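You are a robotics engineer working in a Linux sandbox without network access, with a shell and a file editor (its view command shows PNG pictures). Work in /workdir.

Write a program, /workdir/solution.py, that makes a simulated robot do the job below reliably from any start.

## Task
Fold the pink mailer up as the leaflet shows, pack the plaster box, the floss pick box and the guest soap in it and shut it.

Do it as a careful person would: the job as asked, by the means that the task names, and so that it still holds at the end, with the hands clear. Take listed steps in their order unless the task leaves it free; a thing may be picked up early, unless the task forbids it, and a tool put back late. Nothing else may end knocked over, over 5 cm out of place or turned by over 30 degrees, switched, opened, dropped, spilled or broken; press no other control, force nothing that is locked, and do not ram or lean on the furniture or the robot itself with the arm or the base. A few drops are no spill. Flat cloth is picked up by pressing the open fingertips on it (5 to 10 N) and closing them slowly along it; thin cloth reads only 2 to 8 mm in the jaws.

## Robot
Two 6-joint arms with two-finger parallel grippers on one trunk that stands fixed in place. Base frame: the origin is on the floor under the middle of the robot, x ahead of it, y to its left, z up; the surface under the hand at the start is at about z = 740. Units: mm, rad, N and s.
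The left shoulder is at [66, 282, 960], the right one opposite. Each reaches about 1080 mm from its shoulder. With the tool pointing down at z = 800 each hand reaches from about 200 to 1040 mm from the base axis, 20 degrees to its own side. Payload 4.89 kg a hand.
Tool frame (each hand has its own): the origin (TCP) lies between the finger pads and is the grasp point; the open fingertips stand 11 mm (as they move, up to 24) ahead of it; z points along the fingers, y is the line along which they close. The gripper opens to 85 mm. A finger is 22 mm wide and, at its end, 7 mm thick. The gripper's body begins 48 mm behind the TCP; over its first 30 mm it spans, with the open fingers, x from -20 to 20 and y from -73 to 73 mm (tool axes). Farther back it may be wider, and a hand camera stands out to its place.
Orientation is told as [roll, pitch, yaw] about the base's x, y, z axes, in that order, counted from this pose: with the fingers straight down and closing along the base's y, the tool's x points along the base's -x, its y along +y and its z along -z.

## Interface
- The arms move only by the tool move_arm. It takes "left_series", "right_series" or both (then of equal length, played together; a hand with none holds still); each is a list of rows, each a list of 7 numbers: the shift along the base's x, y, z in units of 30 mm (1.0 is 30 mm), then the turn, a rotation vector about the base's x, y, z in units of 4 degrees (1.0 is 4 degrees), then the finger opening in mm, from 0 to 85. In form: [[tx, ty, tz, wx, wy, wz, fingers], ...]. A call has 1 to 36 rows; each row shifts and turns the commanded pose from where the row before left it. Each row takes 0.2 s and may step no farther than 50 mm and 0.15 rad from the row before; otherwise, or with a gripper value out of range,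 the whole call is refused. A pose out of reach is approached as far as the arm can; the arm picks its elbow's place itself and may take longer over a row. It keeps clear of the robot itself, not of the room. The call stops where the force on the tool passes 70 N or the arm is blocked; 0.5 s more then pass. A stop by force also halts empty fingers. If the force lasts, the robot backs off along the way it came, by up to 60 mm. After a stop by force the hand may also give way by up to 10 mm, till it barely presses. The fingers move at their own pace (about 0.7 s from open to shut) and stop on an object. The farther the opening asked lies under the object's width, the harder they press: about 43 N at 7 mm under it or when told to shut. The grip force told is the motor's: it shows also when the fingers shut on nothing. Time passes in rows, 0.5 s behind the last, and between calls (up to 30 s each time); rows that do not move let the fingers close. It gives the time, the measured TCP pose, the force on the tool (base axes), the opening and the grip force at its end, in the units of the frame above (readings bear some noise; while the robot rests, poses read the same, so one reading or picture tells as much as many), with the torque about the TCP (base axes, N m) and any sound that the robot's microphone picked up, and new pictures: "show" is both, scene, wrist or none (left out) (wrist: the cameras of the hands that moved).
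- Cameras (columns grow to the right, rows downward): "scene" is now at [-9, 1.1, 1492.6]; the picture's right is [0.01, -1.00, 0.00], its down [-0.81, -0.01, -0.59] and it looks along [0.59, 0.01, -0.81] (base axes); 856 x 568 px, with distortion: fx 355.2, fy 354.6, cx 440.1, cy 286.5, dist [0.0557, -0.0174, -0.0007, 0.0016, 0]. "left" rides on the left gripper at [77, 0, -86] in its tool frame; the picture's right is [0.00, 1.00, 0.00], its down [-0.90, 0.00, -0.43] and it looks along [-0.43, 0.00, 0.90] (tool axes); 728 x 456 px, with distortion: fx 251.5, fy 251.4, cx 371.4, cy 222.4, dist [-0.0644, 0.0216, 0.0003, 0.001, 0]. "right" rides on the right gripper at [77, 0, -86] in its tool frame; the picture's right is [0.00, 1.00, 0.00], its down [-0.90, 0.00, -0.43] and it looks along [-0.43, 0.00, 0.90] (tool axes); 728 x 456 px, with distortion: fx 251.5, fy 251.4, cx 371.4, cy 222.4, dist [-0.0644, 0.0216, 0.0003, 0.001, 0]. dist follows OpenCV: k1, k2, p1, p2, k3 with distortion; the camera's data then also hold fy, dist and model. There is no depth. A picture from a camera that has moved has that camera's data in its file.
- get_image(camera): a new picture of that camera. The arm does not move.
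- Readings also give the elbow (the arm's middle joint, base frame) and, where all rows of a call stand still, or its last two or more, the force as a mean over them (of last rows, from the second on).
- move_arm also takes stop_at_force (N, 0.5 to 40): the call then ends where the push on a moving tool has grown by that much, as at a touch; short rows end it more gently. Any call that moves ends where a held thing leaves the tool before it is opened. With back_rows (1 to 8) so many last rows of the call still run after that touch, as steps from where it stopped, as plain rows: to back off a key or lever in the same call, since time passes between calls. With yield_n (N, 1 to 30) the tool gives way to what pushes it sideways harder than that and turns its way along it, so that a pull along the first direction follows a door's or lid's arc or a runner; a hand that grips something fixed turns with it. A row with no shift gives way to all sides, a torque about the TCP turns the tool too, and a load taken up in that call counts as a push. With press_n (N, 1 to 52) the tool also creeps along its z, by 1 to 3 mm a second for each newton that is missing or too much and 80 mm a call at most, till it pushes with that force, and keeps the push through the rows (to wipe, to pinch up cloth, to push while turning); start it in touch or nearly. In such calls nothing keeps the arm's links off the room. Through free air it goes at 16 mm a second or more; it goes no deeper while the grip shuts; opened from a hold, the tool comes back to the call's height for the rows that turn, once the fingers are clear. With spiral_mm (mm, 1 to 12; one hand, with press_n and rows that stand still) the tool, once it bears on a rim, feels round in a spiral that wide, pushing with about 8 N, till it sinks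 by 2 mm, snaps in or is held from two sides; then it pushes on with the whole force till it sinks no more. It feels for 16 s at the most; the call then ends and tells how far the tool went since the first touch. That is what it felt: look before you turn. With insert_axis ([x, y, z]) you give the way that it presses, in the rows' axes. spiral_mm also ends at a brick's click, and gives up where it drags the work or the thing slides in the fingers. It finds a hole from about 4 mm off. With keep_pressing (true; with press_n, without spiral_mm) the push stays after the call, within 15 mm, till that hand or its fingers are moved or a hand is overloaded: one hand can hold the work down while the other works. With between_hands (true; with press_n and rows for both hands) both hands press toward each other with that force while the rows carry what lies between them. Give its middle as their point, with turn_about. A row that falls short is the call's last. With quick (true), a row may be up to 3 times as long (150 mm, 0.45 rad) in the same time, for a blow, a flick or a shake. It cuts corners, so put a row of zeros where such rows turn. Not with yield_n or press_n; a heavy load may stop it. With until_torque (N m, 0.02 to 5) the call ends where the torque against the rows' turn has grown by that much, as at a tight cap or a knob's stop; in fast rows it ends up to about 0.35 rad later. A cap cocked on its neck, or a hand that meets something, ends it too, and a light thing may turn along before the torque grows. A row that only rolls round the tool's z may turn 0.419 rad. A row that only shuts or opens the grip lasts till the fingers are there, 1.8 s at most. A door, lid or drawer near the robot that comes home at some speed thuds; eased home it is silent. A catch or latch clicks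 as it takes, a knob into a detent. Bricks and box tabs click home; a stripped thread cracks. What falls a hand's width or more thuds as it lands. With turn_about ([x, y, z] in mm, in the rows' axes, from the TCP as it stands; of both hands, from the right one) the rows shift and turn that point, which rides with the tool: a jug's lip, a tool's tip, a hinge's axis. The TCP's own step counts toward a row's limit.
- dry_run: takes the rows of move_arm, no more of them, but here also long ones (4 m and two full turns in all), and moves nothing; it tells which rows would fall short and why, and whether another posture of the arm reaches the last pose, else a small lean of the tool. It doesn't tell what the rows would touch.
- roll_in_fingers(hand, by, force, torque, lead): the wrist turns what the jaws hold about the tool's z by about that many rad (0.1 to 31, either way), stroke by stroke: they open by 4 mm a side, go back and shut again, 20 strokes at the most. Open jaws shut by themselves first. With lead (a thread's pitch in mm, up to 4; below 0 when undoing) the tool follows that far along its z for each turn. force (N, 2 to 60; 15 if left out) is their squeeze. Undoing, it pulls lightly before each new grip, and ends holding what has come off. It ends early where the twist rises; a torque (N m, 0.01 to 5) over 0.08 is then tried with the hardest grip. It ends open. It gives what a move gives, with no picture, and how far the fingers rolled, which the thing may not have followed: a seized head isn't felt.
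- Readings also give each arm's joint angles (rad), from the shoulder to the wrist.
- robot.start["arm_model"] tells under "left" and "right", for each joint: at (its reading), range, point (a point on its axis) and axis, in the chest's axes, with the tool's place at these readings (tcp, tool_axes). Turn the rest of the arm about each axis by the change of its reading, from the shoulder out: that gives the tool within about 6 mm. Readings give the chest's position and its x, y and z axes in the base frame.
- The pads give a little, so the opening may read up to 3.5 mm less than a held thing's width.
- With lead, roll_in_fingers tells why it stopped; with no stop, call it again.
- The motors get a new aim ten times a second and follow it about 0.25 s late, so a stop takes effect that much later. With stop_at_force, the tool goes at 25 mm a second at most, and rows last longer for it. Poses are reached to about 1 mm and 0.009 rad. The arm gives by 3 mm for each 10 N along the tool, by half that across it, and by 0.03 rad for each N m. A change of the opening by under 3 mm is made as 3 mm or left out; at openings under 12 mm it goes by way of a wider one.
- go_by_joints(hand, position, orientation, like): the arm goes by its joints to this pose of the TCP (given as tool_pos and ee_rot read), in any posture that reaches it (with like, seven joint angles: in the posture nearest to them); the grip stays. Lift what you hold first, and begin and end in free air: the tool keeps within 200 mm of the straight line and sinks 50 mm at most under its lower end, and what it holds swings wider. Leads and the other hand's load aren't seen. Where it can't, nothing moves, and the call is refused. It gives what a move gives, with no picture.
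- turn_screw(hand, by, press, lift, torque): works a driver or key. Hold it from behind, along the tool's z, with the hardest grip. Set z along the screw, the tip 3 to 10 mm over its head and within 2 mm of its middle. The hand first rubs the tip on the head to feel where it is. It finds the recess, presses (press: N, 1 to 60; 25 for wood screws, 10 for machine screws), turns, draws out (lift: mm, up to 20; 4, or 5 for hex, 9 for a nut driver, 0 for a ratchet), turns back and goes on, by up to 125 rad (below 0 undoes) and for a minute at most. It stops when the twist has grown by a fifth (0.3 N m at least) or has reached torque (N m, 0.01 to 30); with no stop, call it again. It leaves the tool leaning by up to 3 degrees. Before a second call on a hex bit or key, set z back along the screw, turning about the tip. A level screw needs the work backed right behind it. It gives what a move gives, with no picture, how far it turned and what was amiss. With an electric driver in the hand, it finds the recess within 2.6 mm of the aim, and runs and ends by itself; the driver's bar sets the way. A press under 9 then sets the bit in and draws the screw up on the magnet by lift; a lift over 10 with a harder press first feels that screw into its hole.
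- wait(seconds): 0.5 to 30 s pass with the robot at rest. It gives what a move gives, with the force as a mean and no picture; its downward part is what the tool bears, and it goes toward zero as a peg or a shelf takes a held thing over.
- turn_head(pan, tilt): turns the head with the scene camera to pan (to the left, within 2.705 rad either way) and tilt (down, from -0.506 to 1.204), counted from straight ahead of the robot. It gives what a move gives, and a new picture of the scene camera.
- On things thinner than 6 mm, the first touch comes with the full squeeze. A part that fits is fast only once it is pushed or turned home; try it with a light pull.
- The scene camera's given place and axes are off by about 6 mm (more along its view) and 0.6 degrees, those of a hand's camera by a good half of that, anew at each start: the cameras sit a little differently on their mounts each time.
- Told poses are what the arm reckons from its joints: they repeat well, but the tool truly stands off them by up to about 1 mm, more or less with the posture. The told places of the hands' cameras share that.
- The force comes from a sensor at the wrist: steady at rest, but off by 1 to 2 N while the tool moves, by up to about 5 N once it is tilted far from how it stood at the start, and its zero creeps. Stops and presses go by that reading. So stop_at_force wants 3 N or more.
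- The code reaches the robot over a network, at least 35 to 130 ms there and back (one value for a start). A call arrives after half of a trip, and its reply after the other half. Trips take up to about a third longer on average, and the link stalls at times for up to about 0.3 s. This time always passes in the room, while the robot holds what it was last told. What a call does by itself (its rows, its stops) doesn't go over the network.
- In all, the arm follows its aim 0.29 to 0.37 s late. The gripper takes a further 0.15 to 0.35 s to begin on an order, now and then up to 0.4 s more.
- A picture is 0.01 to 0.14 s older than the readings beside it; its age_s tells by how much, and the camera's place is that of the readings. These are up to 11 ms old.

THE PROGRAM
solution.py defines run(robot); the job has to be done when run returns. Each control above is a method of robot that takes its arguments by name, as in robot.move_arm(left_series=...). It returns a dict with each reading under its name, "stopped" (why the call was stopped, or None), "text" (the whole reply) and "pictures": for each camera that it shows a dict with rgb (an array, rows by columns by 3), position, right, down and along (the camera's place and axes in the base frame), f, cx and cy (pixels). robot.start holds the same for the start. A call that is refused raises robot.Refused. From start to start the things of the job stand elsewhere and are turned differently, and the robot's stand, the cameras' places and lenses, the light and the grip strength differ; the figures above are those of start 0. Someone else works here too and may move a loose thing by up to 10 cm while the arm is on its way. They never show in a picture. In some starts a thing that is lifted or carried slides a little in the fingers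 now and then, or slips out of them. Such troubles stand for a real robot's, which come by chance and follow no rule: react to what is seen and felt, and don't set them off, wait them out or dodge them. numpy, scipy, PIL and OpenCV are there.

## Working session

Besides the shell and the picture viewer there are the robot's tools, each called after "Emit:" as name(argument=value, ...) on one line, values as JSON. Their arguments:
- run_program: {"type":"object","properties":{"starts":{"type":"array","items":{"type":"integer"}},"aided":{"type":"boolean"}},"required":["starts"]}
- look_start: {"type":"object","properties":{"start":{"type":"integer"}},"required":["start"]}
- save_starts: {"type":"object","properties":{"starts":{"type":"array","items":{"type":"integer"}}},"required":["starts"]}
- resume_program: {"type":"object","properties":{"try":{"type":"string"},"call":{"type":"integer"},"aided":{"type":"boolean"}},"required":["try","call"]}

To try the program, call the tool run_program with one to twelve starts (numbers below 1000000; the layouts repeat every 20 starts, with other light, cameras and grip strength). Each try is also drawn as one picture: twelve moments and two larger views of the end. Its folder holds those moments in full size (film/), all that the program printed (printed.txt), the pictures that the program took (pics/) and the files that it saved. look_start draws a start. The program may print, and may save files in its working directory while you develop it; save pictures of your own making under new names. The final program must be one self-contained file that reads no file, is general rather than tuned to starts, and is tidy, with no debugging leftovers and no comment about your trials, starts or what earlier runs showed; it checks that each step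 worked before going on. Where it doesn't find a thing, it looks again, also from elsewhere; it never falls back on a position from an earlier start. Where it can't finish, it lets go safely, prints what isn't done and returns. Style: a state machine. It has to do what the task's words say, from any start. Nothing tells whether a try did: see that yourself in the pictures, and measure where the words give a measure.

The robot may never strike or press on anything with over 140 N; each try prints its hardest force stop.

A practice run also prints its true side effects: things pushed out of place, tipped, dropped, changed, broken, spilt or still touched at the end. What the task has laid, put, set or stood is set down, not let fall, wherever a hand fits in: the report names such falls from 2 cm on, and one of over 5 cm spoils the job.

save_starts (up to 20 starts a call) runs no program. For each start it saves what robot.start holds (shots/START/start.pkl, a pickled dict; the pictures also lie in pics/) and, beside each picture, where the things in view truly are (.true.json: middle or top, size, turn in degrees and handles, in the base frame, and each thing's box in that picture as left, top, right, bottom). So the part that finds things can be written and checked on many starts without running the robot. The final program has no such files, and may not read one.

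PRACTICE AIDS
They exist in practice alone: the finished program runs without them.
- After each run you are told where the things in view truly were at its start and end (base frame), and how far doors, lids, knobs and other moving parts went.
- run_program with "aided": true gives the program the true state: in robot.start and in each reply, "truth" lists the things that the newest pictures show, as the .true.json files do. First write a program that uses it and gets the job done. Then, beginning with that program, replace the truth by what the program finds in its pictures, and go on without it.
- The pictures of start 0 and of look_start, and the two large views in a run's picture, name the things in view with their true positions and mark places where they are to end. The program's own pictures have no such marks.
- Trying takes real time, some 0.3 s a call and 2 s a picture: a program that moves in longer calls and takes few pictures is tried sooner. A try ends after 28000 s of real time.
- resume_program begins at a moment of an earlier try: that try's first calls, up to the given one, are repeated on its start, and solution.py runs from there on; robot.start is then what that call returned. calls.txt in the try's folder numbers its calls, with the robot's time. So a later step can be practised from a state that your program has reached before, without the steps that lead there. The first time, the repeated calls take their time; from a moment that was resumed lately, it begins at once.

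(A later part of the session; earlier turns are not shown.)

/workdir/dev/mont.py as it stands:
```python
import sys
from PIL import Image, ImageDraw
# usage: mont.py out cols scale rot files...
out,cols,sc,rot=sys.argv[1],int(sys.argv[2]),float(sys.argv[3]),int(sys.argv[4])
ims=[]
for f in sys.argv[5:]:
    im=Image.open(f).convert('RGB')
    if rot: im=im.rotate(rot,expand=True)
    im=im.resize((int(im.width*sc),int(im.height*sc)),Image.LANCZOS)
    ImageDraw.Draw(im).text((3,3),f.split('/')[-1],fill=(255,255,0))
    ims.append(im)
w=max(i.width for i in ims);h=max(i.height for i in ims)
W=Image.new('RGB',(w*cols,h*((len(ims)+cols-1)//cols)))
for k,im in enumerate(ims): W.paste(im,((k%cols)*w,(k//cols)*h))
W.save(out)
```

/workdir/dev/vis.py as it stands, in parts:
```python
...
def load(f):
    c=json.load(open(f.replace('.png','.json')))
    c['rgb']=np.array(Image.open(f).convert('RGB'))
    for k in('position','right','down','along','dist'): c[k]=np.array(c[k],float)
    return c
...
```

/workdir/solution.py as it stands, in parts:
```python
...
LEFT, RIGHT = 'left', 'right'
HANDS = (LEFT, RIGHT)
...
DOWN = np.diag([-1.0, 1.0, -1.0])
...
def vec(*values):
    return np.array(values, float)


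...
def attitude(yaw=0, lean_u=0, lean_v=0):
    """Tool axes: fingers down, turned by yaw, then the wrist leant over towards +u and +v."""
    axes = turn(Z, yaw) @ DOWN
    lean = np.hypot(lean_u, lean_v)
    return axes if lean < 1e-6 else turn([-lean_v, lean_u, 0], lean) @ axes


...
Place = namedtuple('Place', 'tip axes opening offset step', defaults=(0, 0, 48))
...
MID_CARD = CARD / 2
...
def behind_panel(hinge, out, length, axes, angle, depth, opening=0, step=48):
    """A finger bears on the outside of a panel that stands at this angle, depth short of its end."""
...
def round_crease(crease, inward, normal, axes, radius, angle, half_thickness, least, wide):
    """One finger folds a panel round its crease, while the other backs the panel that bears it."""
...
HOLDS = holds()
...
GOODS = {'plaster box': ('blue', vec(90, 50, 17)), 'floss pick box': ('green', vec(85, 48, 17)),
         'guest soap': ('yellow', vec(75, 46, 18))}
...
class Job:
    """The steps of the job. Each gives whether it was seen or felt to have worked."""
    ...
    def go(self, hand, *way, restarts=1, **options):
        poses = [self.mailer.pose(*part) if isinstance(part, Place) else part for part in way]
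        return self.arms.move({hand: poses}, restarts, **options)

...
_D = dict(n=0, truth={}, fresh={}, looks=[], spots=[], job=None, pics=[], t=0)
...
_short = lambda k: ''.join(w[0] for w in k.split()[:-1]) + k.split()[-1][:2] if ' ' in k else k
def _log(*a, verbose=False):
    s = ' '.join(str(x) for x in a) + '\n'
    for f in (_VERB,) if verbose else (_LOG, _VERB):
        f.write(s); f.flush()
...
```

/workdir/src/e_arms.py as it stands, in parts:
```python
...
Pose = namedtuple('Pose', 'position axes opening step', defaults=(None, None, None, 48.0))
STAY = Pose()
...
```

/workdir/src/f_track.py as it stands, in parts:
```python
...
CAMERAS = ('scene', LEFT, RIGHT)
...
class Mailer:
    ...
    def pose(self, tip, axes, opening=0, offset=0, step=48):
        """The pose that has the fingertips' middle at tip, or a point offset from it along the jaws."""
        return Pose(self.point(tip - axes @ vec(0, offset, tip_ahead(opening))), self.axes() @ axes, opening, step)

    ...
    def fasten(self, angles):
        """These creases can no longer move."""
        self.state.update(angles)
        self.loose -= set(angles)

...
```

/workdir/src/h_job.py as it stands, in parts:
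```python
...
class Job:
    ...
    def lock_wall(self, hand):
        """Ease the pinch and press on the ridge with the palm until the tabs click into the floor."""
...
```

View /tmp/m.png

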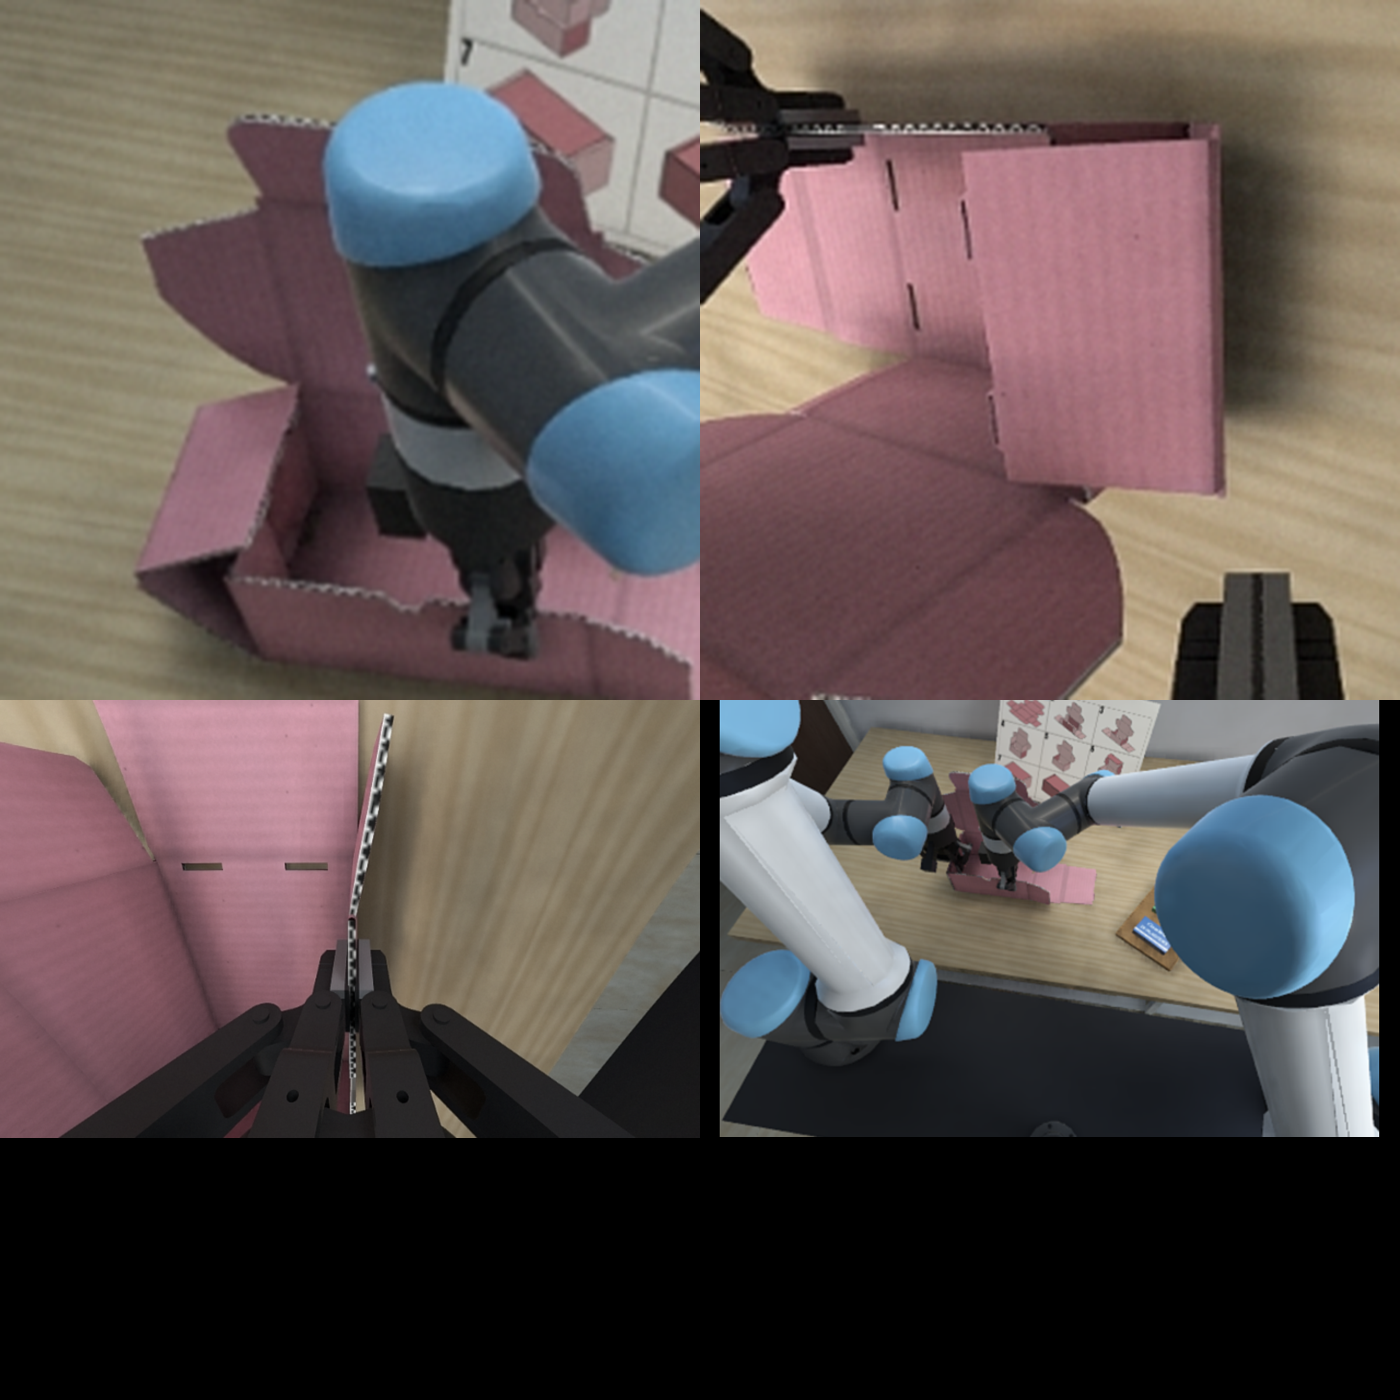

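```bash
cd /workdir; cat dev/build.sh; cat > dev/resume.py <<'E'
# usage: resume.py RUN CALL TAIL  -> solution.py that takes up the state of the last look at or before CALL
import sys, pickle, subprocess, numpy as np
run, call, tail = sys.argv[1], int(sys.argv[2]), sys.argv[3]
subprocess.run(['dev/build.sh', 'hook'])
looks = [l for l in pickle.load(open(f'runs/{run}/looks.pkl', 'rb'))['looks'] if l['pics'][-1][0] <= call]
l = looks[-1]
s = '\n\n_STATE = %r\n_LOOSE = %r\n_MOUNT = %r\n' % ({k: float(v) for k, v in l['result'].items()}, l['loose'] | set(l['expected']), {k: [float(x) for x in v] for k, v in l['mount'].items()})
s += '''
def _job(robot, holding):
    job = Job(robot); _D['job'], _D['state'] = job, 'x'
    job.mailer.state, job.mailer.loose = dict(_STATE), set(_LOOSE)
    job.mailer.mount.update({k: vec(*v) for k, v in _MOUNT.items()})
    job.holding = dict(holding)
    for h in HANDS:
        if job.arms.aim[h].opening < 12: job.arms.aim[h] = job.arms.aim[h]._replace(opening=0)
    for h, n in holding.items(): job.arms.pressing[h] = HOLDS[n].force
    Job.make_room = lambda *a, **k: None
    return job
def _truth(job, tag, cams=('scene', LEFT)):
    _D['fresh'] = {}
    for c in cams: job.arms.call('get_image', camera=c)
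    T = _D['fresh']
    _log('  T', tag, ' '.join('%s=%.1f' % (_short(k), v) for k, v in T.items() if k not in GOODS and 'wing' not in k and k not in ('flap',)))
'''
open('solution.py', 'a').write(s + open(tail).read())
E
cat > dev/t1.py <<'E'
def run(robot):
  try:
    job = _job(robot, {RIGHT: 'front'}); self = job; hand = LEFT; side = 1
    _truth(job, 'start')
    ridge = vec(-18, 95.5 * side, 78.5)
    def behind(angle):
        axes = attitude(0, 0, side * np.interp(angle, [9, 69], [35, 0]))
        return behind_panel(vec(-18, 98.5 * side, MID_CARD), side * Y, 156, axes, angle,
                            np.interp(angle, [9, 16, 60, 88], [15, 24, 26, 38]), np.interp(angle, [50, 82], [0, 50]))
    def rolling(angle):
        return round_crease(ridge, -Z, -side * Y, DOWN, np.interp(angle, [70, 180], [38, 62]), angle, 4.5, 0, 50)
    self.go(hand, Place(vec(0, 280 * side, 110), DOWN), Place(vec(-9, 285 * side, 45), attitude(0, 0, 20 * side)),
            Place(vec(-18, 278 * side, 8), attitude(0, 0, 35 * side)),
            *map(behind, (9, 12, 16, 21, 27, *range(34, 83, 8), 88)))
    _truth(job, 'up')
    for part in ((15, 27, 39), (51, 63), (75, 87), (96, 104), (112, 120), (128, 136), (144, 152), (160, 168)):
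        self.go(hand, *map(rolling, part)); _truth(job, str(part))
    self.go(hand, Place(ridge - 61 * Z, DOWN, 14), *[Place(ridge - 61 * Z, DOWN)] * 4); _truth(job, 'pinch')
  except Exception: _log(traceback.format_exc())
E
python3 dev/resume.py 023_start31 134 dev/t1.py; python3 -c "import solution" ; rm -f log.txt verbose.txt; tail -50 solution.py | cut -c1-200 | head -20
```

```text
#!/bin/bash
# build.sh [hook]
cd /workdir; cat src/*.py > solution.py; [ "$1" = hook ] && cat dev/hook.py >> solution.py; python3 -m py_compile solution.py; rm -rf __pycache__; wc -l solution.py
1570 solution.py
    if not ok: _log('  FAILED')
    if _D['t'] > _LIMIT: raise Trouble('time')
    return ok
_LIMIT = 900
_run = run
def run(robot):
    _note(robot.start)
    try: _run(robot)
    except Exception: _log(traceback.format_exc())
    _log('end t=%.0f' % _D['t'])


_STATE = {'x': 483.22530892678543, 'y': 247.64809247272171, 'z': 740.9393858201408, 'yaw': 1.5346315548941531, 'front': 91.69542650235533, 'back': 87.50674249934474, 'lid': 2.0415954109667545, 'flap':
_LOOSE = {'lid', 'left front ear', 'front', 'back', 'right front ear', 'left back ear', 'right back ear', 'flap', 'left lining'}
_MOUNT = {'scene': [1.204282378105932, 6.566744119913945, 3.629073320604952, -0.3804929253656783, 0.6013838037365666, -0.11923287806098531], 'left': [-0.26411644833112663, -4.51352631455186, -7.509022

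def _job(robot, holding):
    job = Job(robot); _D['job'], _D['state'] = job, 'x'
    job.mailer.state, job.mailer.loose = dict(_STATE), set(_LOOSE)
    job.mailer.mount.update({k: vec(*v) for k, v in _MOUNT.items()})
```

Emit:
resume_program(try="023_start31", call=134, aided=true)

```text
start 31: the program ran to its end; ended at 226 s after 32 calls; force stops 0; side effects: mailer front is still touched; mailer left side is still touched; mailer left inner is still touched; picture: runs/024_start31/film.png
truly, at the start (base frame, mm): pink mailer middle [388.0, 195.0, 741.0], turned -109.0 degrees; plaster box middle [365.0, -170.0, 752.0], turned -123.0 degrees; pink mailer inside top [392.0, 194.0, 743.0], turned -109.0 degrees; floss pick box middle [437.0, -211.0, 752.0], turned -120.0 degrees; guest soap middle [509.0, -253.0, 753.0], turned -117.0 degrees; pink mailer left lid wing middle [613.0, 239.0, 741.0], turned to 0.0 degrees (shut 90.0, open 0.0); pink mailer lid middle [575.0, 129.0, 741.0], turned to -0.0 degrees (shut 90.0, open 0.0); pink mailer left back ear middle [521.0, 278.0, 741.0], turned to 0.0 degrees (shut 90.0, open 0.0); pink mailer back wall middle [482.0, 162.0, 741.0], turned to -0.0 degrees (shut 90.0, open 0.0); pink mailer tuck flap middle [664.0, 98.0, 741.0], turned to -0.0 degrees (shut 90.0, open 0.0); pink mailer left outer wall middle [433.0, 324.0, 741.0], turned to 0.0 degrees (shut 90.0, open 0.0); pink mailer right lid wing middle [536.0, 20.0, 741.0], turned to 0.0 degrees (shut 90.0, open 0.0); pink mailer left wall top middle [447.0, 364.0, 741.0], turned to 0.0 degrees (shut 90.0, open 0.0); pink mailer right back ear middle [440.0, 47.0, 741.0], turned to 0.0 degrees (shut 90.0, open 0.0); pink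 mailer left inner wall middle [461.0, 403.0, 741.0], turned to 0.0 degrees (shut 90.0, open 0.0); mailer leaflet middle [852.0, 108.0, 873.0], turned -105.0 degrees
truly, at the end (base frame, mm): pink mailer middle [483.0, 246.0, 742.0], turned -88.0 degrees; plaster box middle [365.0, -170.0, 752.0], turned -123.0 degrees; pink mailer inside top [487.0, 247.0, 743.0], turned -88.0 degrees; floss pick box middle [437.0, -211.0, 752.0], turned -120.0 degrees; pink mailer left front ear middle [447.0, 340.0, 779.0], turned to 89.9 degrees (shut 90.0, open 0.0); pink mailer left inner wall middle [480.0, 338.0, 784.0], turned to 121.8 degrees (shut 90.0, open 0.0); pink mailer left outer wall middle [480.0, 344.0, 780.0], turned to 90.4 degrees (shut 90.0, open 0.0); pink mailer left wall top middle [480.0, 341.0, 820.0], turned to 57.8 degrees (shut 90.0, open 0.0); pink mailer front wall middle [422.0, 244.0, 780.0], turned to 90.0 degrees (shut 90.0, open 0.0); pink mailer right front ear middle [421.0, 122.0, 779.0], turned to -10.3 degrees (shut 90.0, open 0.0); pink mailer right outer wall middle [488.0, 109.0, 742.0], turned to 0.1 degrees (shut 90.0, open 0.0); pink mailer back wall middle [550.0, 249.0, 780.0], turned to 82.4 degrees (shut 90.0, open 0.0); pink mailer left lid wing middle [559.0, 365.0, 877.0], turned to 0.0 degrees (shut 90.0, open 0.0); pink mailer right wall top middle [489.0, 68.0, 742.0], turned to 0.9 degrees (shut 90.0, open 0.0); pink mailer right back ear middle [563.0, 128.0, 777.0], turned to -19.9 degrees (shut 90.0, open 0.0); pink mailer lid middle [562.0, 249.0, 877.0], turned to 0.7 degrees (shut 90.0, open 0.0)
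truly, parts that move: pink mailer left lid wing turns from 90 (shut) to 0 (open) degrees: 0 at the start, 0 to 0 on the way, 0 at the end; pink mailer lid turns from 90 (shut) to 0 (open) degrees: -0 at the start, -0.4 to 10.8 on the way, 0.7 at the end; pink mailer left back ear turns from 90 (shut) to 0 (open) degrees: 0 at the start, -44.5 to 153.7 on the way, 90 at the end; pink mailer back wall turns from 90 (shut) to 0 (open) degrees: -0 at the start, -0 to 152.4 on the way, 82.4 at the end; pink mailer tuck flap turns from 90 (shut) to 0 (open) degrees: -0 at the start, -0 to 57.7 on the way, 26.9 at the end; pink mailer left outer wall turns from 90 (shut) to 0 (open) degrees: 0 at the start, 0 to 90.4 on the way, 90.4 at the end; pink mailer right lid wing turns from 90 (shut) to 0 (open) degrees: 0 at the start, 0 to 0 on the way, 0 at the end; pink mailer left wall top turns from 90 (shut) to 0 (open) degrees: 0 at the start, -1.1 to 57.8 on the way, 57.8 at the end
```

```bash
cd /workdir; cat runs/024_start31/verbose.txt | cut -c1-260; ls runs/024_start31/pics | grep -v json
```

```text
  T start x=483.0 y=247.0 yaw=2.0 tilt=0.0 front=90.1 rfea=-10.3 rwa=0.1 back=88.6 lli=16.8 rbea=-19.9 rri=0.9 lid=0.7 lfea=88.0 lri=-1.1 rli=0.0
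    3 t=213 m19  l[-17.8 137.3 119.8] e[ 0.2 -0.2  0.5] F[0.  1.5 1.1] o49.5/0  
  T up x=484.0 y=245.0 yaw=2.0 tilt=0.0 lli=56.5 front=90.1 rfea=-10.3 lri=14.4 lwa=56.3 lfea=87.9 rwa=0.1 lbea=82.2 back=82.2 rri=0.9 rbea=-19.9
    6 t=214 m3  l[-18.1 107.3 111.3] e[-0.2  0.2  0.5] F[-0.2  0.7  1.4] o49.5/0  
  T (15, 27, 39) x=484.0 y=245.0 yaw=2.0 tilt=0.0 lli=65.4 lri=14.1 front=90.0 rfea=-10.3 lfea=88.2 lwa=67.7 lbea=84.7 rwa=0.1 back=81.4 lid=0.7 rri=0.9
    9 t=216 m2  l[-17.8  95.8  99.8] e[0.2 0.1 0.1] F[-0.7  1.3  1.2] o49.5/0  
  T (51, 63) x=484.0 y=245.0 yaw=2.0 tilt=0.0 lli=76.5 lri=13.8 front=90.0 rfea=-10.3 lfea=88.4 lwa=71.3 lbea=85.5 rwa=0.1 lid=0.7 back=81.3 rri=0.9
    12 t=217 m2  l[-18.2  86.   85.3] e[-0.2  0.7  0. ] F[-1.5  0.4  1.8] o53.7/0  
  T (75, 87) x=484.0 y=245.0 yaw=2.0 tilt=0.0 lli=90.4 lri=11.1 front=90.0 lfea=88.8 rfea=-10.3 lwa=77.1 lbea=86.8 rwa=0.1 lid=0.7 back=81.3 rri=0.9
    15 t=219 m2  l[-17.7  81.4  72.3] e[0.2 0.2 0.5] F[0.  0.1 0.8] o61.6/0  
  T (96, 104) x=484.0 y=245.0 yaw=2.0 tilt=0.0 lli=99.3 lri=10.4 lfea=89.1 lwa=83.0 front=90.0 rfea=-10.3 lbea=88.1 rwa=0.1 back=81.3 lid=0.7 rri=0.9
    18 t=220 m2  l[-17.6  77.1  59.1] e[0.3 0.3 1.2] F[-0.5 -1.6  4.4] o51.9/1  
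  T (112, 120) x=484.0 y=245.0 yaw=2.0 tilt=0.0 lli=113.3 lri=7.7 lfea=89.3 lwa=85.9 front=90.0 lbea=91.1 rfea=-10.3 rwa=0.1 back=81.7 lid=0.7 rri=0.9
    21 t=222 m2  l[-17.8  78.1  44. ] e[0.2 0.1 0.1] F[-0.4  0.   1.8] o44.0/0  
  T (128, 136) x=484.0 y=246.0 yaw=2.0 tilt=0.0 lli=126.7 lri=9.7 lfea=89.5 lwa=88.9 lbea=89.3 front=90.0 rfea=-10.3 back=81.9 rwa=0.1 lid=0.7 rri=0.9
    24 t=223 m2  l[-17.4  82.   32.5] e[ 0.6 -0.6  1.4] F[-0.4 -1.8  3.8] o32.8/1  
  T (144, 152) x=484.0 y=246.0 yaw=2.0 tilt=0.0 lli=132.0 lfea=90.0 lwa=90.3 lri=19.9 lbea=89.9 front=90.0 rfea=-10.3 rwa=0.1 back=82.1 rri=0.9 lid=0.7
    27 t=224 m2  l[-17.6  88.8  22.2] e[ 0.2 -0.6  0.8] F[ 0.1 -2.6  2.4] o22.0/2  
  T (160, 168) x=484.0 y=246.0 yaw=2.0 tilt=0.0 lfea=90.6 lli=125.6 lwa=90.3 lri=42.6 lbea=89.9 front=90.0 rfea=-10.3 rwa=0.1 back=82.3 rri=0.9 rbea=-19.9
    30 t=226 m5  l[-17.8  93.7  17.9] e[ 0.1 -1.8  0.6] F[-0.9 -7.5  3.6] o9.2/42  
  T pinch x=483.0 y=246.0 yaw=2.0 tilt=0.0 lfea=89.9 lli=121.8 lwa=90.4 lri=57.8 lbea=90.0 front=90.0 rfea=-10.3 rwa=0.1 back=82.4 rri=0.9 rbea=-19.9
160_right.png
161_scene.png
162_left.png
164_scene.png
165_left.png
167_scene.png
168_left.png
170_scene.png
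171_left.png
173_scene.png
174_left.png
176_scene.png
177_left.png
179_scene.png
180_left.png
182_scene.png
183_left.png
185_scene.png
186_left.png
188_scene.png
189_left.png
191_scene.png
192_left.png
```

```bash
cd /workdir; cat > dev/t2.py <<'E'
def run(robot):
  try:
    job = _job(robot, {RIGHT: 'front'}); self = job; hand = LEFT; side = 1
    ridge = vec(-18, 95.5 * side, 78.5)
    def behind(angle):
        axes = attitude(0, 0, side * np.interp(angle, [9, 69], [35, 0]))
        return behind_panel(vec(-18, 98.5 * side, MID_CARD), side * Y, 156, axes, angle,
                            np.interp(angle, [9, 16, 60, 88], [15, 24, 26, 38]), np.interp(angle, [50, 82], [0, 50]))
    def rolling(angle):
        return round_crease(ridge, -Z, -side * Y, DOWN, np.interp(angle, [70, 180], [38, 62]), angle, 4.5, 0, 50)
    self.go(hand, Place(vec(0, 280 * side, 110), DOWN), Place(vec(-9, 285 * side, 45), attitude(0, 0, 20 * side)),
            Place(vec(-18, 278 * side, 8), attitude(0, 0, 35 * side)),
            *map(behind, (9, 12, 16, 21, 27, *range(34, 83, 8), 88)))
    self.go(hand, *map(rolling, (*range(15, 91, 12), *range(96, 170, 8))), Place(ridge - 61 * Z, DOWN, 14),
                *[Place(ridge - 61 * Z, DOWN)] * 4)
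    _truth(job, 'pinch', CAMERAS)
    for a in (*range(15, 91, 12), *range(96, 170, 8)): _log(a, rolling(a))
  except Exception: _log(traceback.format_exc())
E
python3 dev/resume.py 023_start31 134 dev/t2.py
```

```text
1570 solution.py
```

Emit:
resume_program(try="023_start31", call=134, aided=true)

```text
start 31: the program ran to its end; ended at 218 s after 5 calls; force stops 0; side effects: mailer front is still touched; mailer left side is still touched; mailer left inner is still touched; picture: runs/025_start31/film.png
truly, at the start (base frame, mm): pink mailer middle [388.0, 195.0, 741.0], turned -109.0 degrees; plaster box middle [365.0, -170.0, 752.0], turned -123.0 degrees; pink mailer inside top [392.0, 194.0, 743.0], turned -109.0 degrees; floss pick box middle [437.0, -211.0, 752.0], turned -120.0 degrees; guest soap middle [509.0, -253.0, 753.0], turned -117.0 degrees; pink mailer left lid wing middle [613.0, 239.0, 741.0], turned to 0.0 degrees (shut 90.0, open 0.0); pink mailer lid middle [575.0, 129.0, 741.0], turned to -0.0 degrees (shut 90.0, open 0.0); pink mailer left back ear middle [521.0, 278.0, 741.0], turned to 0.0 degrees (shut 90.0, open 0.0); pink mailer back wall middle [482.0, 162.0, 741.0], turned to -0.0 degrees (shut 90.0, open 0.0); pink mailer tuck flap middle [664.0, 98.0, 741.0], turned to -0.0 degrees (shut 90.0, open 0.0); pink mailer left outer wall middle [433.0, 324.0, 741.0], turned to 0.0 degrees (shut 90.0, open 0.0); pink mailer right lid wing middle [536.0, 20.0, 741.0], turned to 0.0 degrees (shut 90.0, open 0.0); pink mailer left wall top middle [447.0, 364.0, 741.0], turned to 0.0 degrees (shut 90.0, open 0.0); pink mailer right back ear middle [440.0, 47.0, 741.0], turned to 0.0 degrees (shut 90.0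, open 0.0); pink mailer left inner wall middle [461.0, 403.0, 741.0], turned to 0.0 degrees (shut 90.0, open 0.0); mailer leaflet middle [852.0, 108.0, 873.0], turned -105.0 degrees
truly, at the end (base frame, mm): pink mailer middle [484.0, 246.0, 742.0], turned -88.0 degrees; plaster box middle [365.0, -170.0, 752.0], turned -123.0 degrees; pink mailer inside top [488.0, 246.0, 743.0], turned -88.0 degrees; floss pick box middle [437.0, -211.0, 752.0], turned -120.0 degrees; pink mailer left front ear middle [447.0, 340.0, 779.0], turned to 89.9 degrees (shut 90.0, open 0.0); pink mailer left inner wall middle [481.0, 338.0, 784.0], turned to 121.7 degrees (shut 90.0, open 0.0); pink mailer left outer wall middle [480.0, 344.0, 780.0], turned to 90.4 degrees (shut 90.0, open 0.0); pink mailer left wall top middle [480.0, 341.0, 820.0], turned to 57.8 degrees (shut 90.0, open 0.0); pink mailer left back ear middle [520.0, 342.0, 782.0], turned to 90.0 degrees (shut 90.0, open 0.0); pink mailer front wall middle [422.0, 244.0, 780.0], turned to 90.1 degrees (shut 90.0, open 0.0); pink mailer right front ear middle [421.0, 122.0, 779.0], turned to -10.3 degrees (shut 90.0, open 0.0); pink mailer right outer wall middle [488.0, 109.0, 742.0], turned to 0.1 degrees (shut 90.0, open 0.0); pink mailer back wall middle [551.0, 249.0, 780.0], turned to 81.8 degrees (shut 90.0, open 0.0); pink mailer left lid wing middle [560.0, 365.0, 877.0], turned to 0.0 degrees (shut 90.0, open 0.0); pink mailer right wall top middle [489.0, 68.0, 742.0], turned to 0.9 degrees (shut 90.0, open 0.0); pink mailer right back ear middle [564.0, 128.0, 777.0], turned to -19.9 degrees (shut 90.0, open 0.0)
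truly, parts that move: pink mailer left lid wing turns from 90 (shut) to 0 (open) degrees: 0 at the start, 0 to 0 on the way, 0 at the end; pink mailer lid turns from 90 (shut) to 0 (open) degrees: -0 at the start, -0 to 0.7 on the way, 0.7 at the end; pink mailer left back ear turns from 90 (shut) to 0 (open) degrees: 0 at the start, 0 to 90 on the way, 90 at the end; pink mailer back wall turns from 90 (shut) to 0 (open) degrees: -0 at the start, -0 to 88.6 on the way, 81.8 at the end; pink mailer tuck flap turns from 90 (shut) to 0 (open) degrees: -0 at the start, -0 to -0 on the way, -0 at the end; pink mailer left outer wall turns from 90 (shut) to 0 (open) degrees: 0 at the start, 0 to 90.4 on the way, 90.4 at the end; pink mailer right lid wing turns from 90 (shut) to 0 (open) degrees: 0 at the start, 0 to 0 on the way, 0 at the end; pink mailer left wall top turns from 90 (shut) to 0 (open) degrees: 0 at the start, -1.1 to 57.8 on the way, 57.8 at the end
```

```bash
cd /workdir; grep -v -E "^ *\[|^$" runs/025_start31/verbose.txt | cut -c1-220; cat runs/025_start31/calls.txt | tail -7
```

```text
    1 t=213 m19  l[-18.  138.2 118.8] e[-0.   0.7 -0.5] F[-0.2  1.7  0.6] o49.5/0  
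    2 t=218 m22  l[-17.5  93.6  19.3] e[ 0.4 -1.9  2. ] F[-0.3 -7.2  9.4] o9.2/42  
  T pinch x=484.0 y=246.0 yaw=2.0 tilt=0.0 lfea=89.9 lli=121.7 lwa=90.4 lri=57.8 lbea=90.0 front=90.1 rfea=-10.3 rwa=0.1 back=81.8 rri=0.9 rbea=-19.9
15 Place(tip=array([-18. ,  97. , 116.4]), axes=array([[-1.,  0.,  0.],
27 Place(tip=array([-18. ,  89.3, 114.4]), axes=array([[-1.,  0.,  0.],
39 Place(tip=array([-18. ,  82.1, 110.9]), axes=array([[-1.,  0.,  0.],
51 Place(tip=array([-18. ,  75.8, 105.9]), axes=array([[-1.,  0.,  0.],
63 Place(tip=array([-18. ,  70.7,  99.8]), axes=array([[-1.,  0.,  0.],
75 Place(tip=array([-18. ,  65.9,  93. ]), axes=array([[-1.,  0.,  0.],
87 Place(tip=array([-18. ,  58.6,  85.2]), axes=array([[-1.,  0.,  0.],
96 Place(tip=array([-18. ,  53. ,  78.4]), axes=array([[-1.,  0.,  0.],
104 Place(tip=array([-18. ,  50.3,  71.9]), axes=array([[-1.,  0.,  0.],
112 Place(tip=array([-18. ,  50.1,  65. ]), axes=array([[-1.,  0.,  0.],
120 Place(tip=array([-18. ,  50.9,  57.9]), axes=array([[-1.,  0.,  0.],
128 Place(tip=array([-18. ,  52.8,  50.9]), axes=array([[-1.,  0.,  0.],
136 Place(tip=array([-18. ,  55.9,  43.9]), axes=array([[-1.,  0.,  0.],
144 Place(tip=array([-18. ,  60. ,  37.3]), axes=array([[-1.,  0.,  0.],
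152 Place(tip=array([-18. ,  65.3,  31.3]), axes=array([[-1.,  0.,  0.],
160 Place(tip=array([-18. ,  71.6,  25.9]), axes=array([[-1.,  0.,  0.],
168 Place(tip=array([-18. ,  78.8,  21.4]), axes=array([[-1.,  0.,  0.],
133 208.3 s get_image
134 208.4 s get_image
135 212.9 s move_arm
136 218.2 s move_arm
137 218.2 s get_image
138 218.3 s get_image
139 218.3 s get_image
```

```bash
cd /workdir; cat > dev/t3.py <<'E'
def run(robot):
  try:
    job = _job(robot, {RIGHT: 'front'}); self = job; hand = LEFT; side = 1
    ridge = vec(-18, 95.5 * side, 78.5)
    def rolling(angle):
        return round_crease(ridge, -Z, -side * Y, DOWN, np.interp(angle, [70, 180], [38, 62]), angle, 4.5, 0, 50)
    _log(robot.start['text'])
    _truth(job, 'jam', CAMERAS)
    job.arms.aim[LEFT] = job.mailer.pose(ridge - 61 * Z, DOWN)
    self.go(hand, Pose(opening=60), STAY, STAY); _truth(job, 'open')
    self.go(hand, rolling(96), STAY); _truth(job, 'back')
    self.go(hand, *(pose for angle in range(104, 170, 8) for pose in (rolling(angle), STAY)), Place(ridge - 61 * Z, DOWN, 14),
                *[Place(ridge - 61 * Z, DOWN)] * 4)
    _truth(job, 'pinch', CAMERAS)
    job.holding[hand] = 'left wall'
    self.mailer.fasten({hand + ' wall': 90, hand + ' ridge': 90, hand + ' lining': 90, hand + ' back ear': 90, hand + ' front ear': 90})
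    _log(job.lock_wall(hand)); _truth(job, 'locked')
  except Exception: _log(traceback.format_exc())
E
python3 dev/resume.py 023_start31 136 dev/t3.py
```

```text
1570 solution.py
```

Emit:
resume_program(try="023_start31", call=136, aided=true)

```text
start 31: the program ran to its end; ended at 241 s after 20 calls; force stops 1, the hardest at 76 N; side effects: mailer front is still touched; mailer left side is still touched; mailer left roll is still touched; mailer left inner is still touched; picture: runs/026_start31/film.png
truly, at the start (base frame, mm): pink mailer middle [388.0, 195.0, 741.0], turned -109.0 degrees; plaster box middle [365.0, -170.0, 752.0], turned -123.0 degrees; pink mailer inside top [392.0, 194.0, 743.0], turned -109.0 degrees; floss pick box middle [437.0, -211.0, 752.0], turned -120.0 degrees; guest soap middle [509.0, -253.0, 753.0], turned -117.0 degrees; pink mailer left lid wing middle [613.0, 239.0, 741.0], turned to 0.0 degrees (shut 90.0, open 0.0); pink mailer lid middle [575.0, 129.0, 741.0], turned to -0.0 degrees (shut 90.0, open 0.0); pink mailer left back ear middle [521.0, 278.0, 741.0], turned to 0.0 degrees (shut 90.0, open 0.0); pink mailer back wall middle [482.0, 162.0, 741.0], turned to -0.0 degrees (shut 90.0, open 0.0); pink mailer tuck flap middle [664.0, 98.0, 741.0], turned to -0.0 degrees (shut 90.0, open 0.0); pink mailer left outer wall middle [433.0, 324.0, 741.0], turned to 0.0 degrees (shut 90.0, open 0.0); pink mailer right lid wing middle [536.0, 20.0, 741.0], turned to 0.0 degrees (shut 90.0, open 0.0); pink mailer left wall top middle [447.0, 364.0, 741.0], turned to 0.0 degrees (shut 90.0, open 0.0); pink mailer right back ear middle [440.0, 47.0, 741.0], turned to 0.0 degrees (shut 90.0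, open 0.0); pink mailer left inner wall middle [461.0, 403.0, 741.0], turned to 0.0 degrees (shut 90.0, open 0.0); mailer leaflet middle [852.0, 108.0, 873.0], turned -105.0 degrees
truly, at the end (base frame, mm): pink mailer middle [487.0, 244.0, 741.0], turned -89.0 degrees; plaster box middle [365.0, -170.0, 752.0], turned -123.0 degrees; pink mailer inside top [491.0, 244.0, 743.0], turned -89.0 degrees; floss pick box middle [437.0, -211.0, 752.0], turned -120.0 degrees; pink mailer left front ear middle [451.0, 338.0, 779.0], turned to 89.8 degrees (shut 90.0, open 0.0); pink mailer left outer wall middle [485.0, 342.0, 780.0], turned to 90.2 degrees (shut 90.0, open 0.0); pink mailer left inner wall middle [485.0, 334.0, 783.0], turned to 109.3 degrees (shut 90.0, open 0.0); pink mailer left wall top middle [485.0, 338.0, 820.0], turned to 69.1 degrees (shut 90.0, open 0.0); pink mailer front wall middle [425.0, 242.0, 780.0], turned to 89.3 degrees (shut 90.0, open 0.0); pink mailer right front ear middle [422.0, 120.0, 779.0], turned to -10.3 degrees (shut 90.0, open 0.0); pink mailer right outer wall middle [489.0, 107.0, 742.0], turned to 0.2 degrees (shut 90.0, open 0.0); pink mailer back wall middle [551.0, 245.0, 780.0], turned to 85.4 degrees (shut 90.0, open 0.0); pink mailer left lid wing middle [556.0, 361.0, 878.0], turned to 0.0 degrees (shut 90.0, open 0.0); pink mailer right wall top middle [490.0, 65.0, 742.0], turned to 0.9 degrees (shut 90.0, open 0.0); pink mailer right back ear middle [563.0, 124.0, 778.0], turned to -19.9 degrees (shut 90.0, open 0.0); pink mailer lid middle [558.0, 245.0, 878.0], turned to 0.7 degrees (shut 90.0, open 0.0)
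truly, parts that move: pink mailer left lid wing turns from 90 (shut) to 0 (open) degrees: 0 at the start, 0 to 0 on the way, 0 at the end; pink mailer lid turns from 90 (shut) to 0 (open) degrees: -0 at the start, -0 to 0.7 on the way, 0.7 at the end; pink mailer left back ear turns from 90 (shut) to 0 (open) degrees: 0 at the start, 0 to 90 on the way, 90 at the end; pink mailer back wall turns from 90 (shut) to 0 (open) degrees: -0 at the start, -0 to 88.6 on the way, 85.4 at the end; pink mailer tuck flap turns from 90 (shut) to 0 (open) degrees: -0 at the start, -0 to -0 on the way, -0 at the end; pink mailer left outer wall turns from 90 (shut) to 0 (open) degrees: 0 at the start, 0 to 90.5 on the way, 90.2 at the end; pink mailer right lid wing turns from 90 (shut) to 0 (open) degrees: 0 at the start, 0 to 0 on the way, 0 at the end; pink mailer left wall top turns from 90 (shut) to 0 (open) degrees: 0 at the start, -1.1 to 69.1 on the way, 69.1 at the end
```

```bash
cd /workdir; cut -c1-260 runs/026_start31/verbose.txt; ls runs/026_start31/pics | grep -v json | tr '\n' ' '
```

```text
clock: 223.0
left_tool_pos: [464.9, 344.2, 793.9]
left_ee_rot: [-0.011, -0.009, 0.023]
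left_force: [-2.3, 3.5, 33.5]
left_mean force: [-1.34, 3.63, 32.66]
left_wrist_torque: [-0.38, -0.09, -0.05]
left_opening: 42.9
left_finger_force: 12.7
left_joint angles: [-0.155, 0.22, 0.0, 2.402, 2.628, 1.559, -0.133]
left_elbow: [153.0, 427.0, 1374.9]
right_tool_pos: [424.2, 183.4, 808.3]
right_ee_rot: [-0.005, 0.0, 1.597]
right_force: [-0.2, -13.0, 27.3]
right_mean force: [-0.65, -13.5, 26.7]
right_still pressing with: 28
right_wrist_torque: [-0.46, 0.1, -0.48]
right_opening: 3.3
right_finger_force: 36.7
right_joint angles: [0.838, 0.709, 0.0, 1.497, 2.21, 1.574, -0.759]
right_elbow: [240.0, -210.2, 1282.9]
left joints allow a turn about the tool's z of: [2.793, -3.142]
chest position: [-0.9, -0.7, 959.8]
chest axes: [[1.0, 0.0, 0.0009], [0.0, 1.0, 0.0007], [-0.0009, -0.0007, 1.0]]
head pan, tilt: [0.154, 1.063]
  T jam x=485.0 y=242.0 yaw=1.0 tilt=0.0 lfea=90.0 lwa=90.3 lli=116.6 lri=63.1 lbea=90.0 front=89.8 rfea=-10.3 rwa=0.0 back=82.4 rri=0.9 rbea=-19.9 lid=0.7
    4 t=226 m3  l[-15.8  97.4  34. ] e[ 2.   2.3 11.1] F[ 0.1 -0.9  0.2] o60.7/0  
  T open x=485.0 y=244.0 yaw=1.0 tilt=0.0 lwa=88.9 lfea=89.5 lli=102.7 lri=52.3 front=89.6 rfea=-10.3 rwa=0.0 back=82.4 rri=0.9 rbea=-19.9 lid=0.7
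    7 t=228 m3  l[-18.2  83.   78.2] e[-0.2  0.5 -0.1] F[-0.5  0.7 -0.4] o58.7/0  
  T back x=485.0 y=244.0 yaw=1.0 tilt=0.0 lli=71.7 lri=36.6 lfea=88.6 front=89.6 lwa=76.4 rfea=-10.3 rwa=0.0 back=82.4 lid=0.7 rri=0.9 rbea=-19.9
    10 t=232 m23  l[-15.9  75.1  52.6] e[  1.9 -19.   33.4] F[0.2 4.5 2. ] o40.0/4 in row 16 (left hand): passed its limit at 76 N  
    11 t=234 m3 press,inser,keep_ r[-59.6 -61.6  42.4] e[-0.  -0.5 -0.2] F[ -6.7 -16.1  26.7] o3.3/37  
    12 t=235 m10  l[-19.3  83.8  25.8] e[ -1.2 -11.6   8. ] F[-0.9 -1.2  0.7] o27.3/0 in row 3 (left hand): the held thing left the tool 
  T pinch x=486.0 y=244.0 yaw=1.0 tilt=0.0 lfea=89.5 lli=118.7 lwa=89.5 lri=42.1 front=89.6 rfea=-10.3 rwa=0.2 back=85.3 rri=0.9 rbea=-19.9 lid=0.7
    16 t=237 m5  l[-18.   89.7  26. ] e[1.2 5.5 0.7] F[ 0.8 16.8  0.7] o12.1/14  
    17 t=238 m4 press,inser,keep_ l[-17.   90.1   9.4] e[  2.3   5.8 -15.9] F[-0.7 16.9 18.9] o10.8/11  
    18 t=241 w0 secon l[-16.7  89.6   7.3] e[ 0.2 -0.6 -2.1] F[-4.4 16.6 50. ] o11.2/13 | r[-59.3 -60.   41.6] e[ 0.1  1.5 -0.8] F[-2.8 -7.2 26.4] o3.3/37  
False
  T locked x=487.0 y=244.0 yaw=1.0 tilt=0.0 lfea=89.8 lwa=90.2 lli=109.3 lri=69.1 front=89.3 rfea=-10.3 rwa=0.2 back=85.4 rri=0.9 rbea=-19.9 lid=0.7
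165_scene.png 166_left.png 167_right.png 169_scene.png 170_left.png 172_scene.png 173_left.png 177_scene.png 178_left.png 179_right.png 183_scene.png 184_left.png 
```

```bash
cd /workdir; d=runs/026_start31/pics; python3 dev/mont.py /tmp/m.png 2 1.1 0 $d/166_left.png $d/170_left.png $d/173_left.png $d/178_left.png $d/184_left.png runs/025_start31/pics/*_left.png
```

```text
(no output)
```

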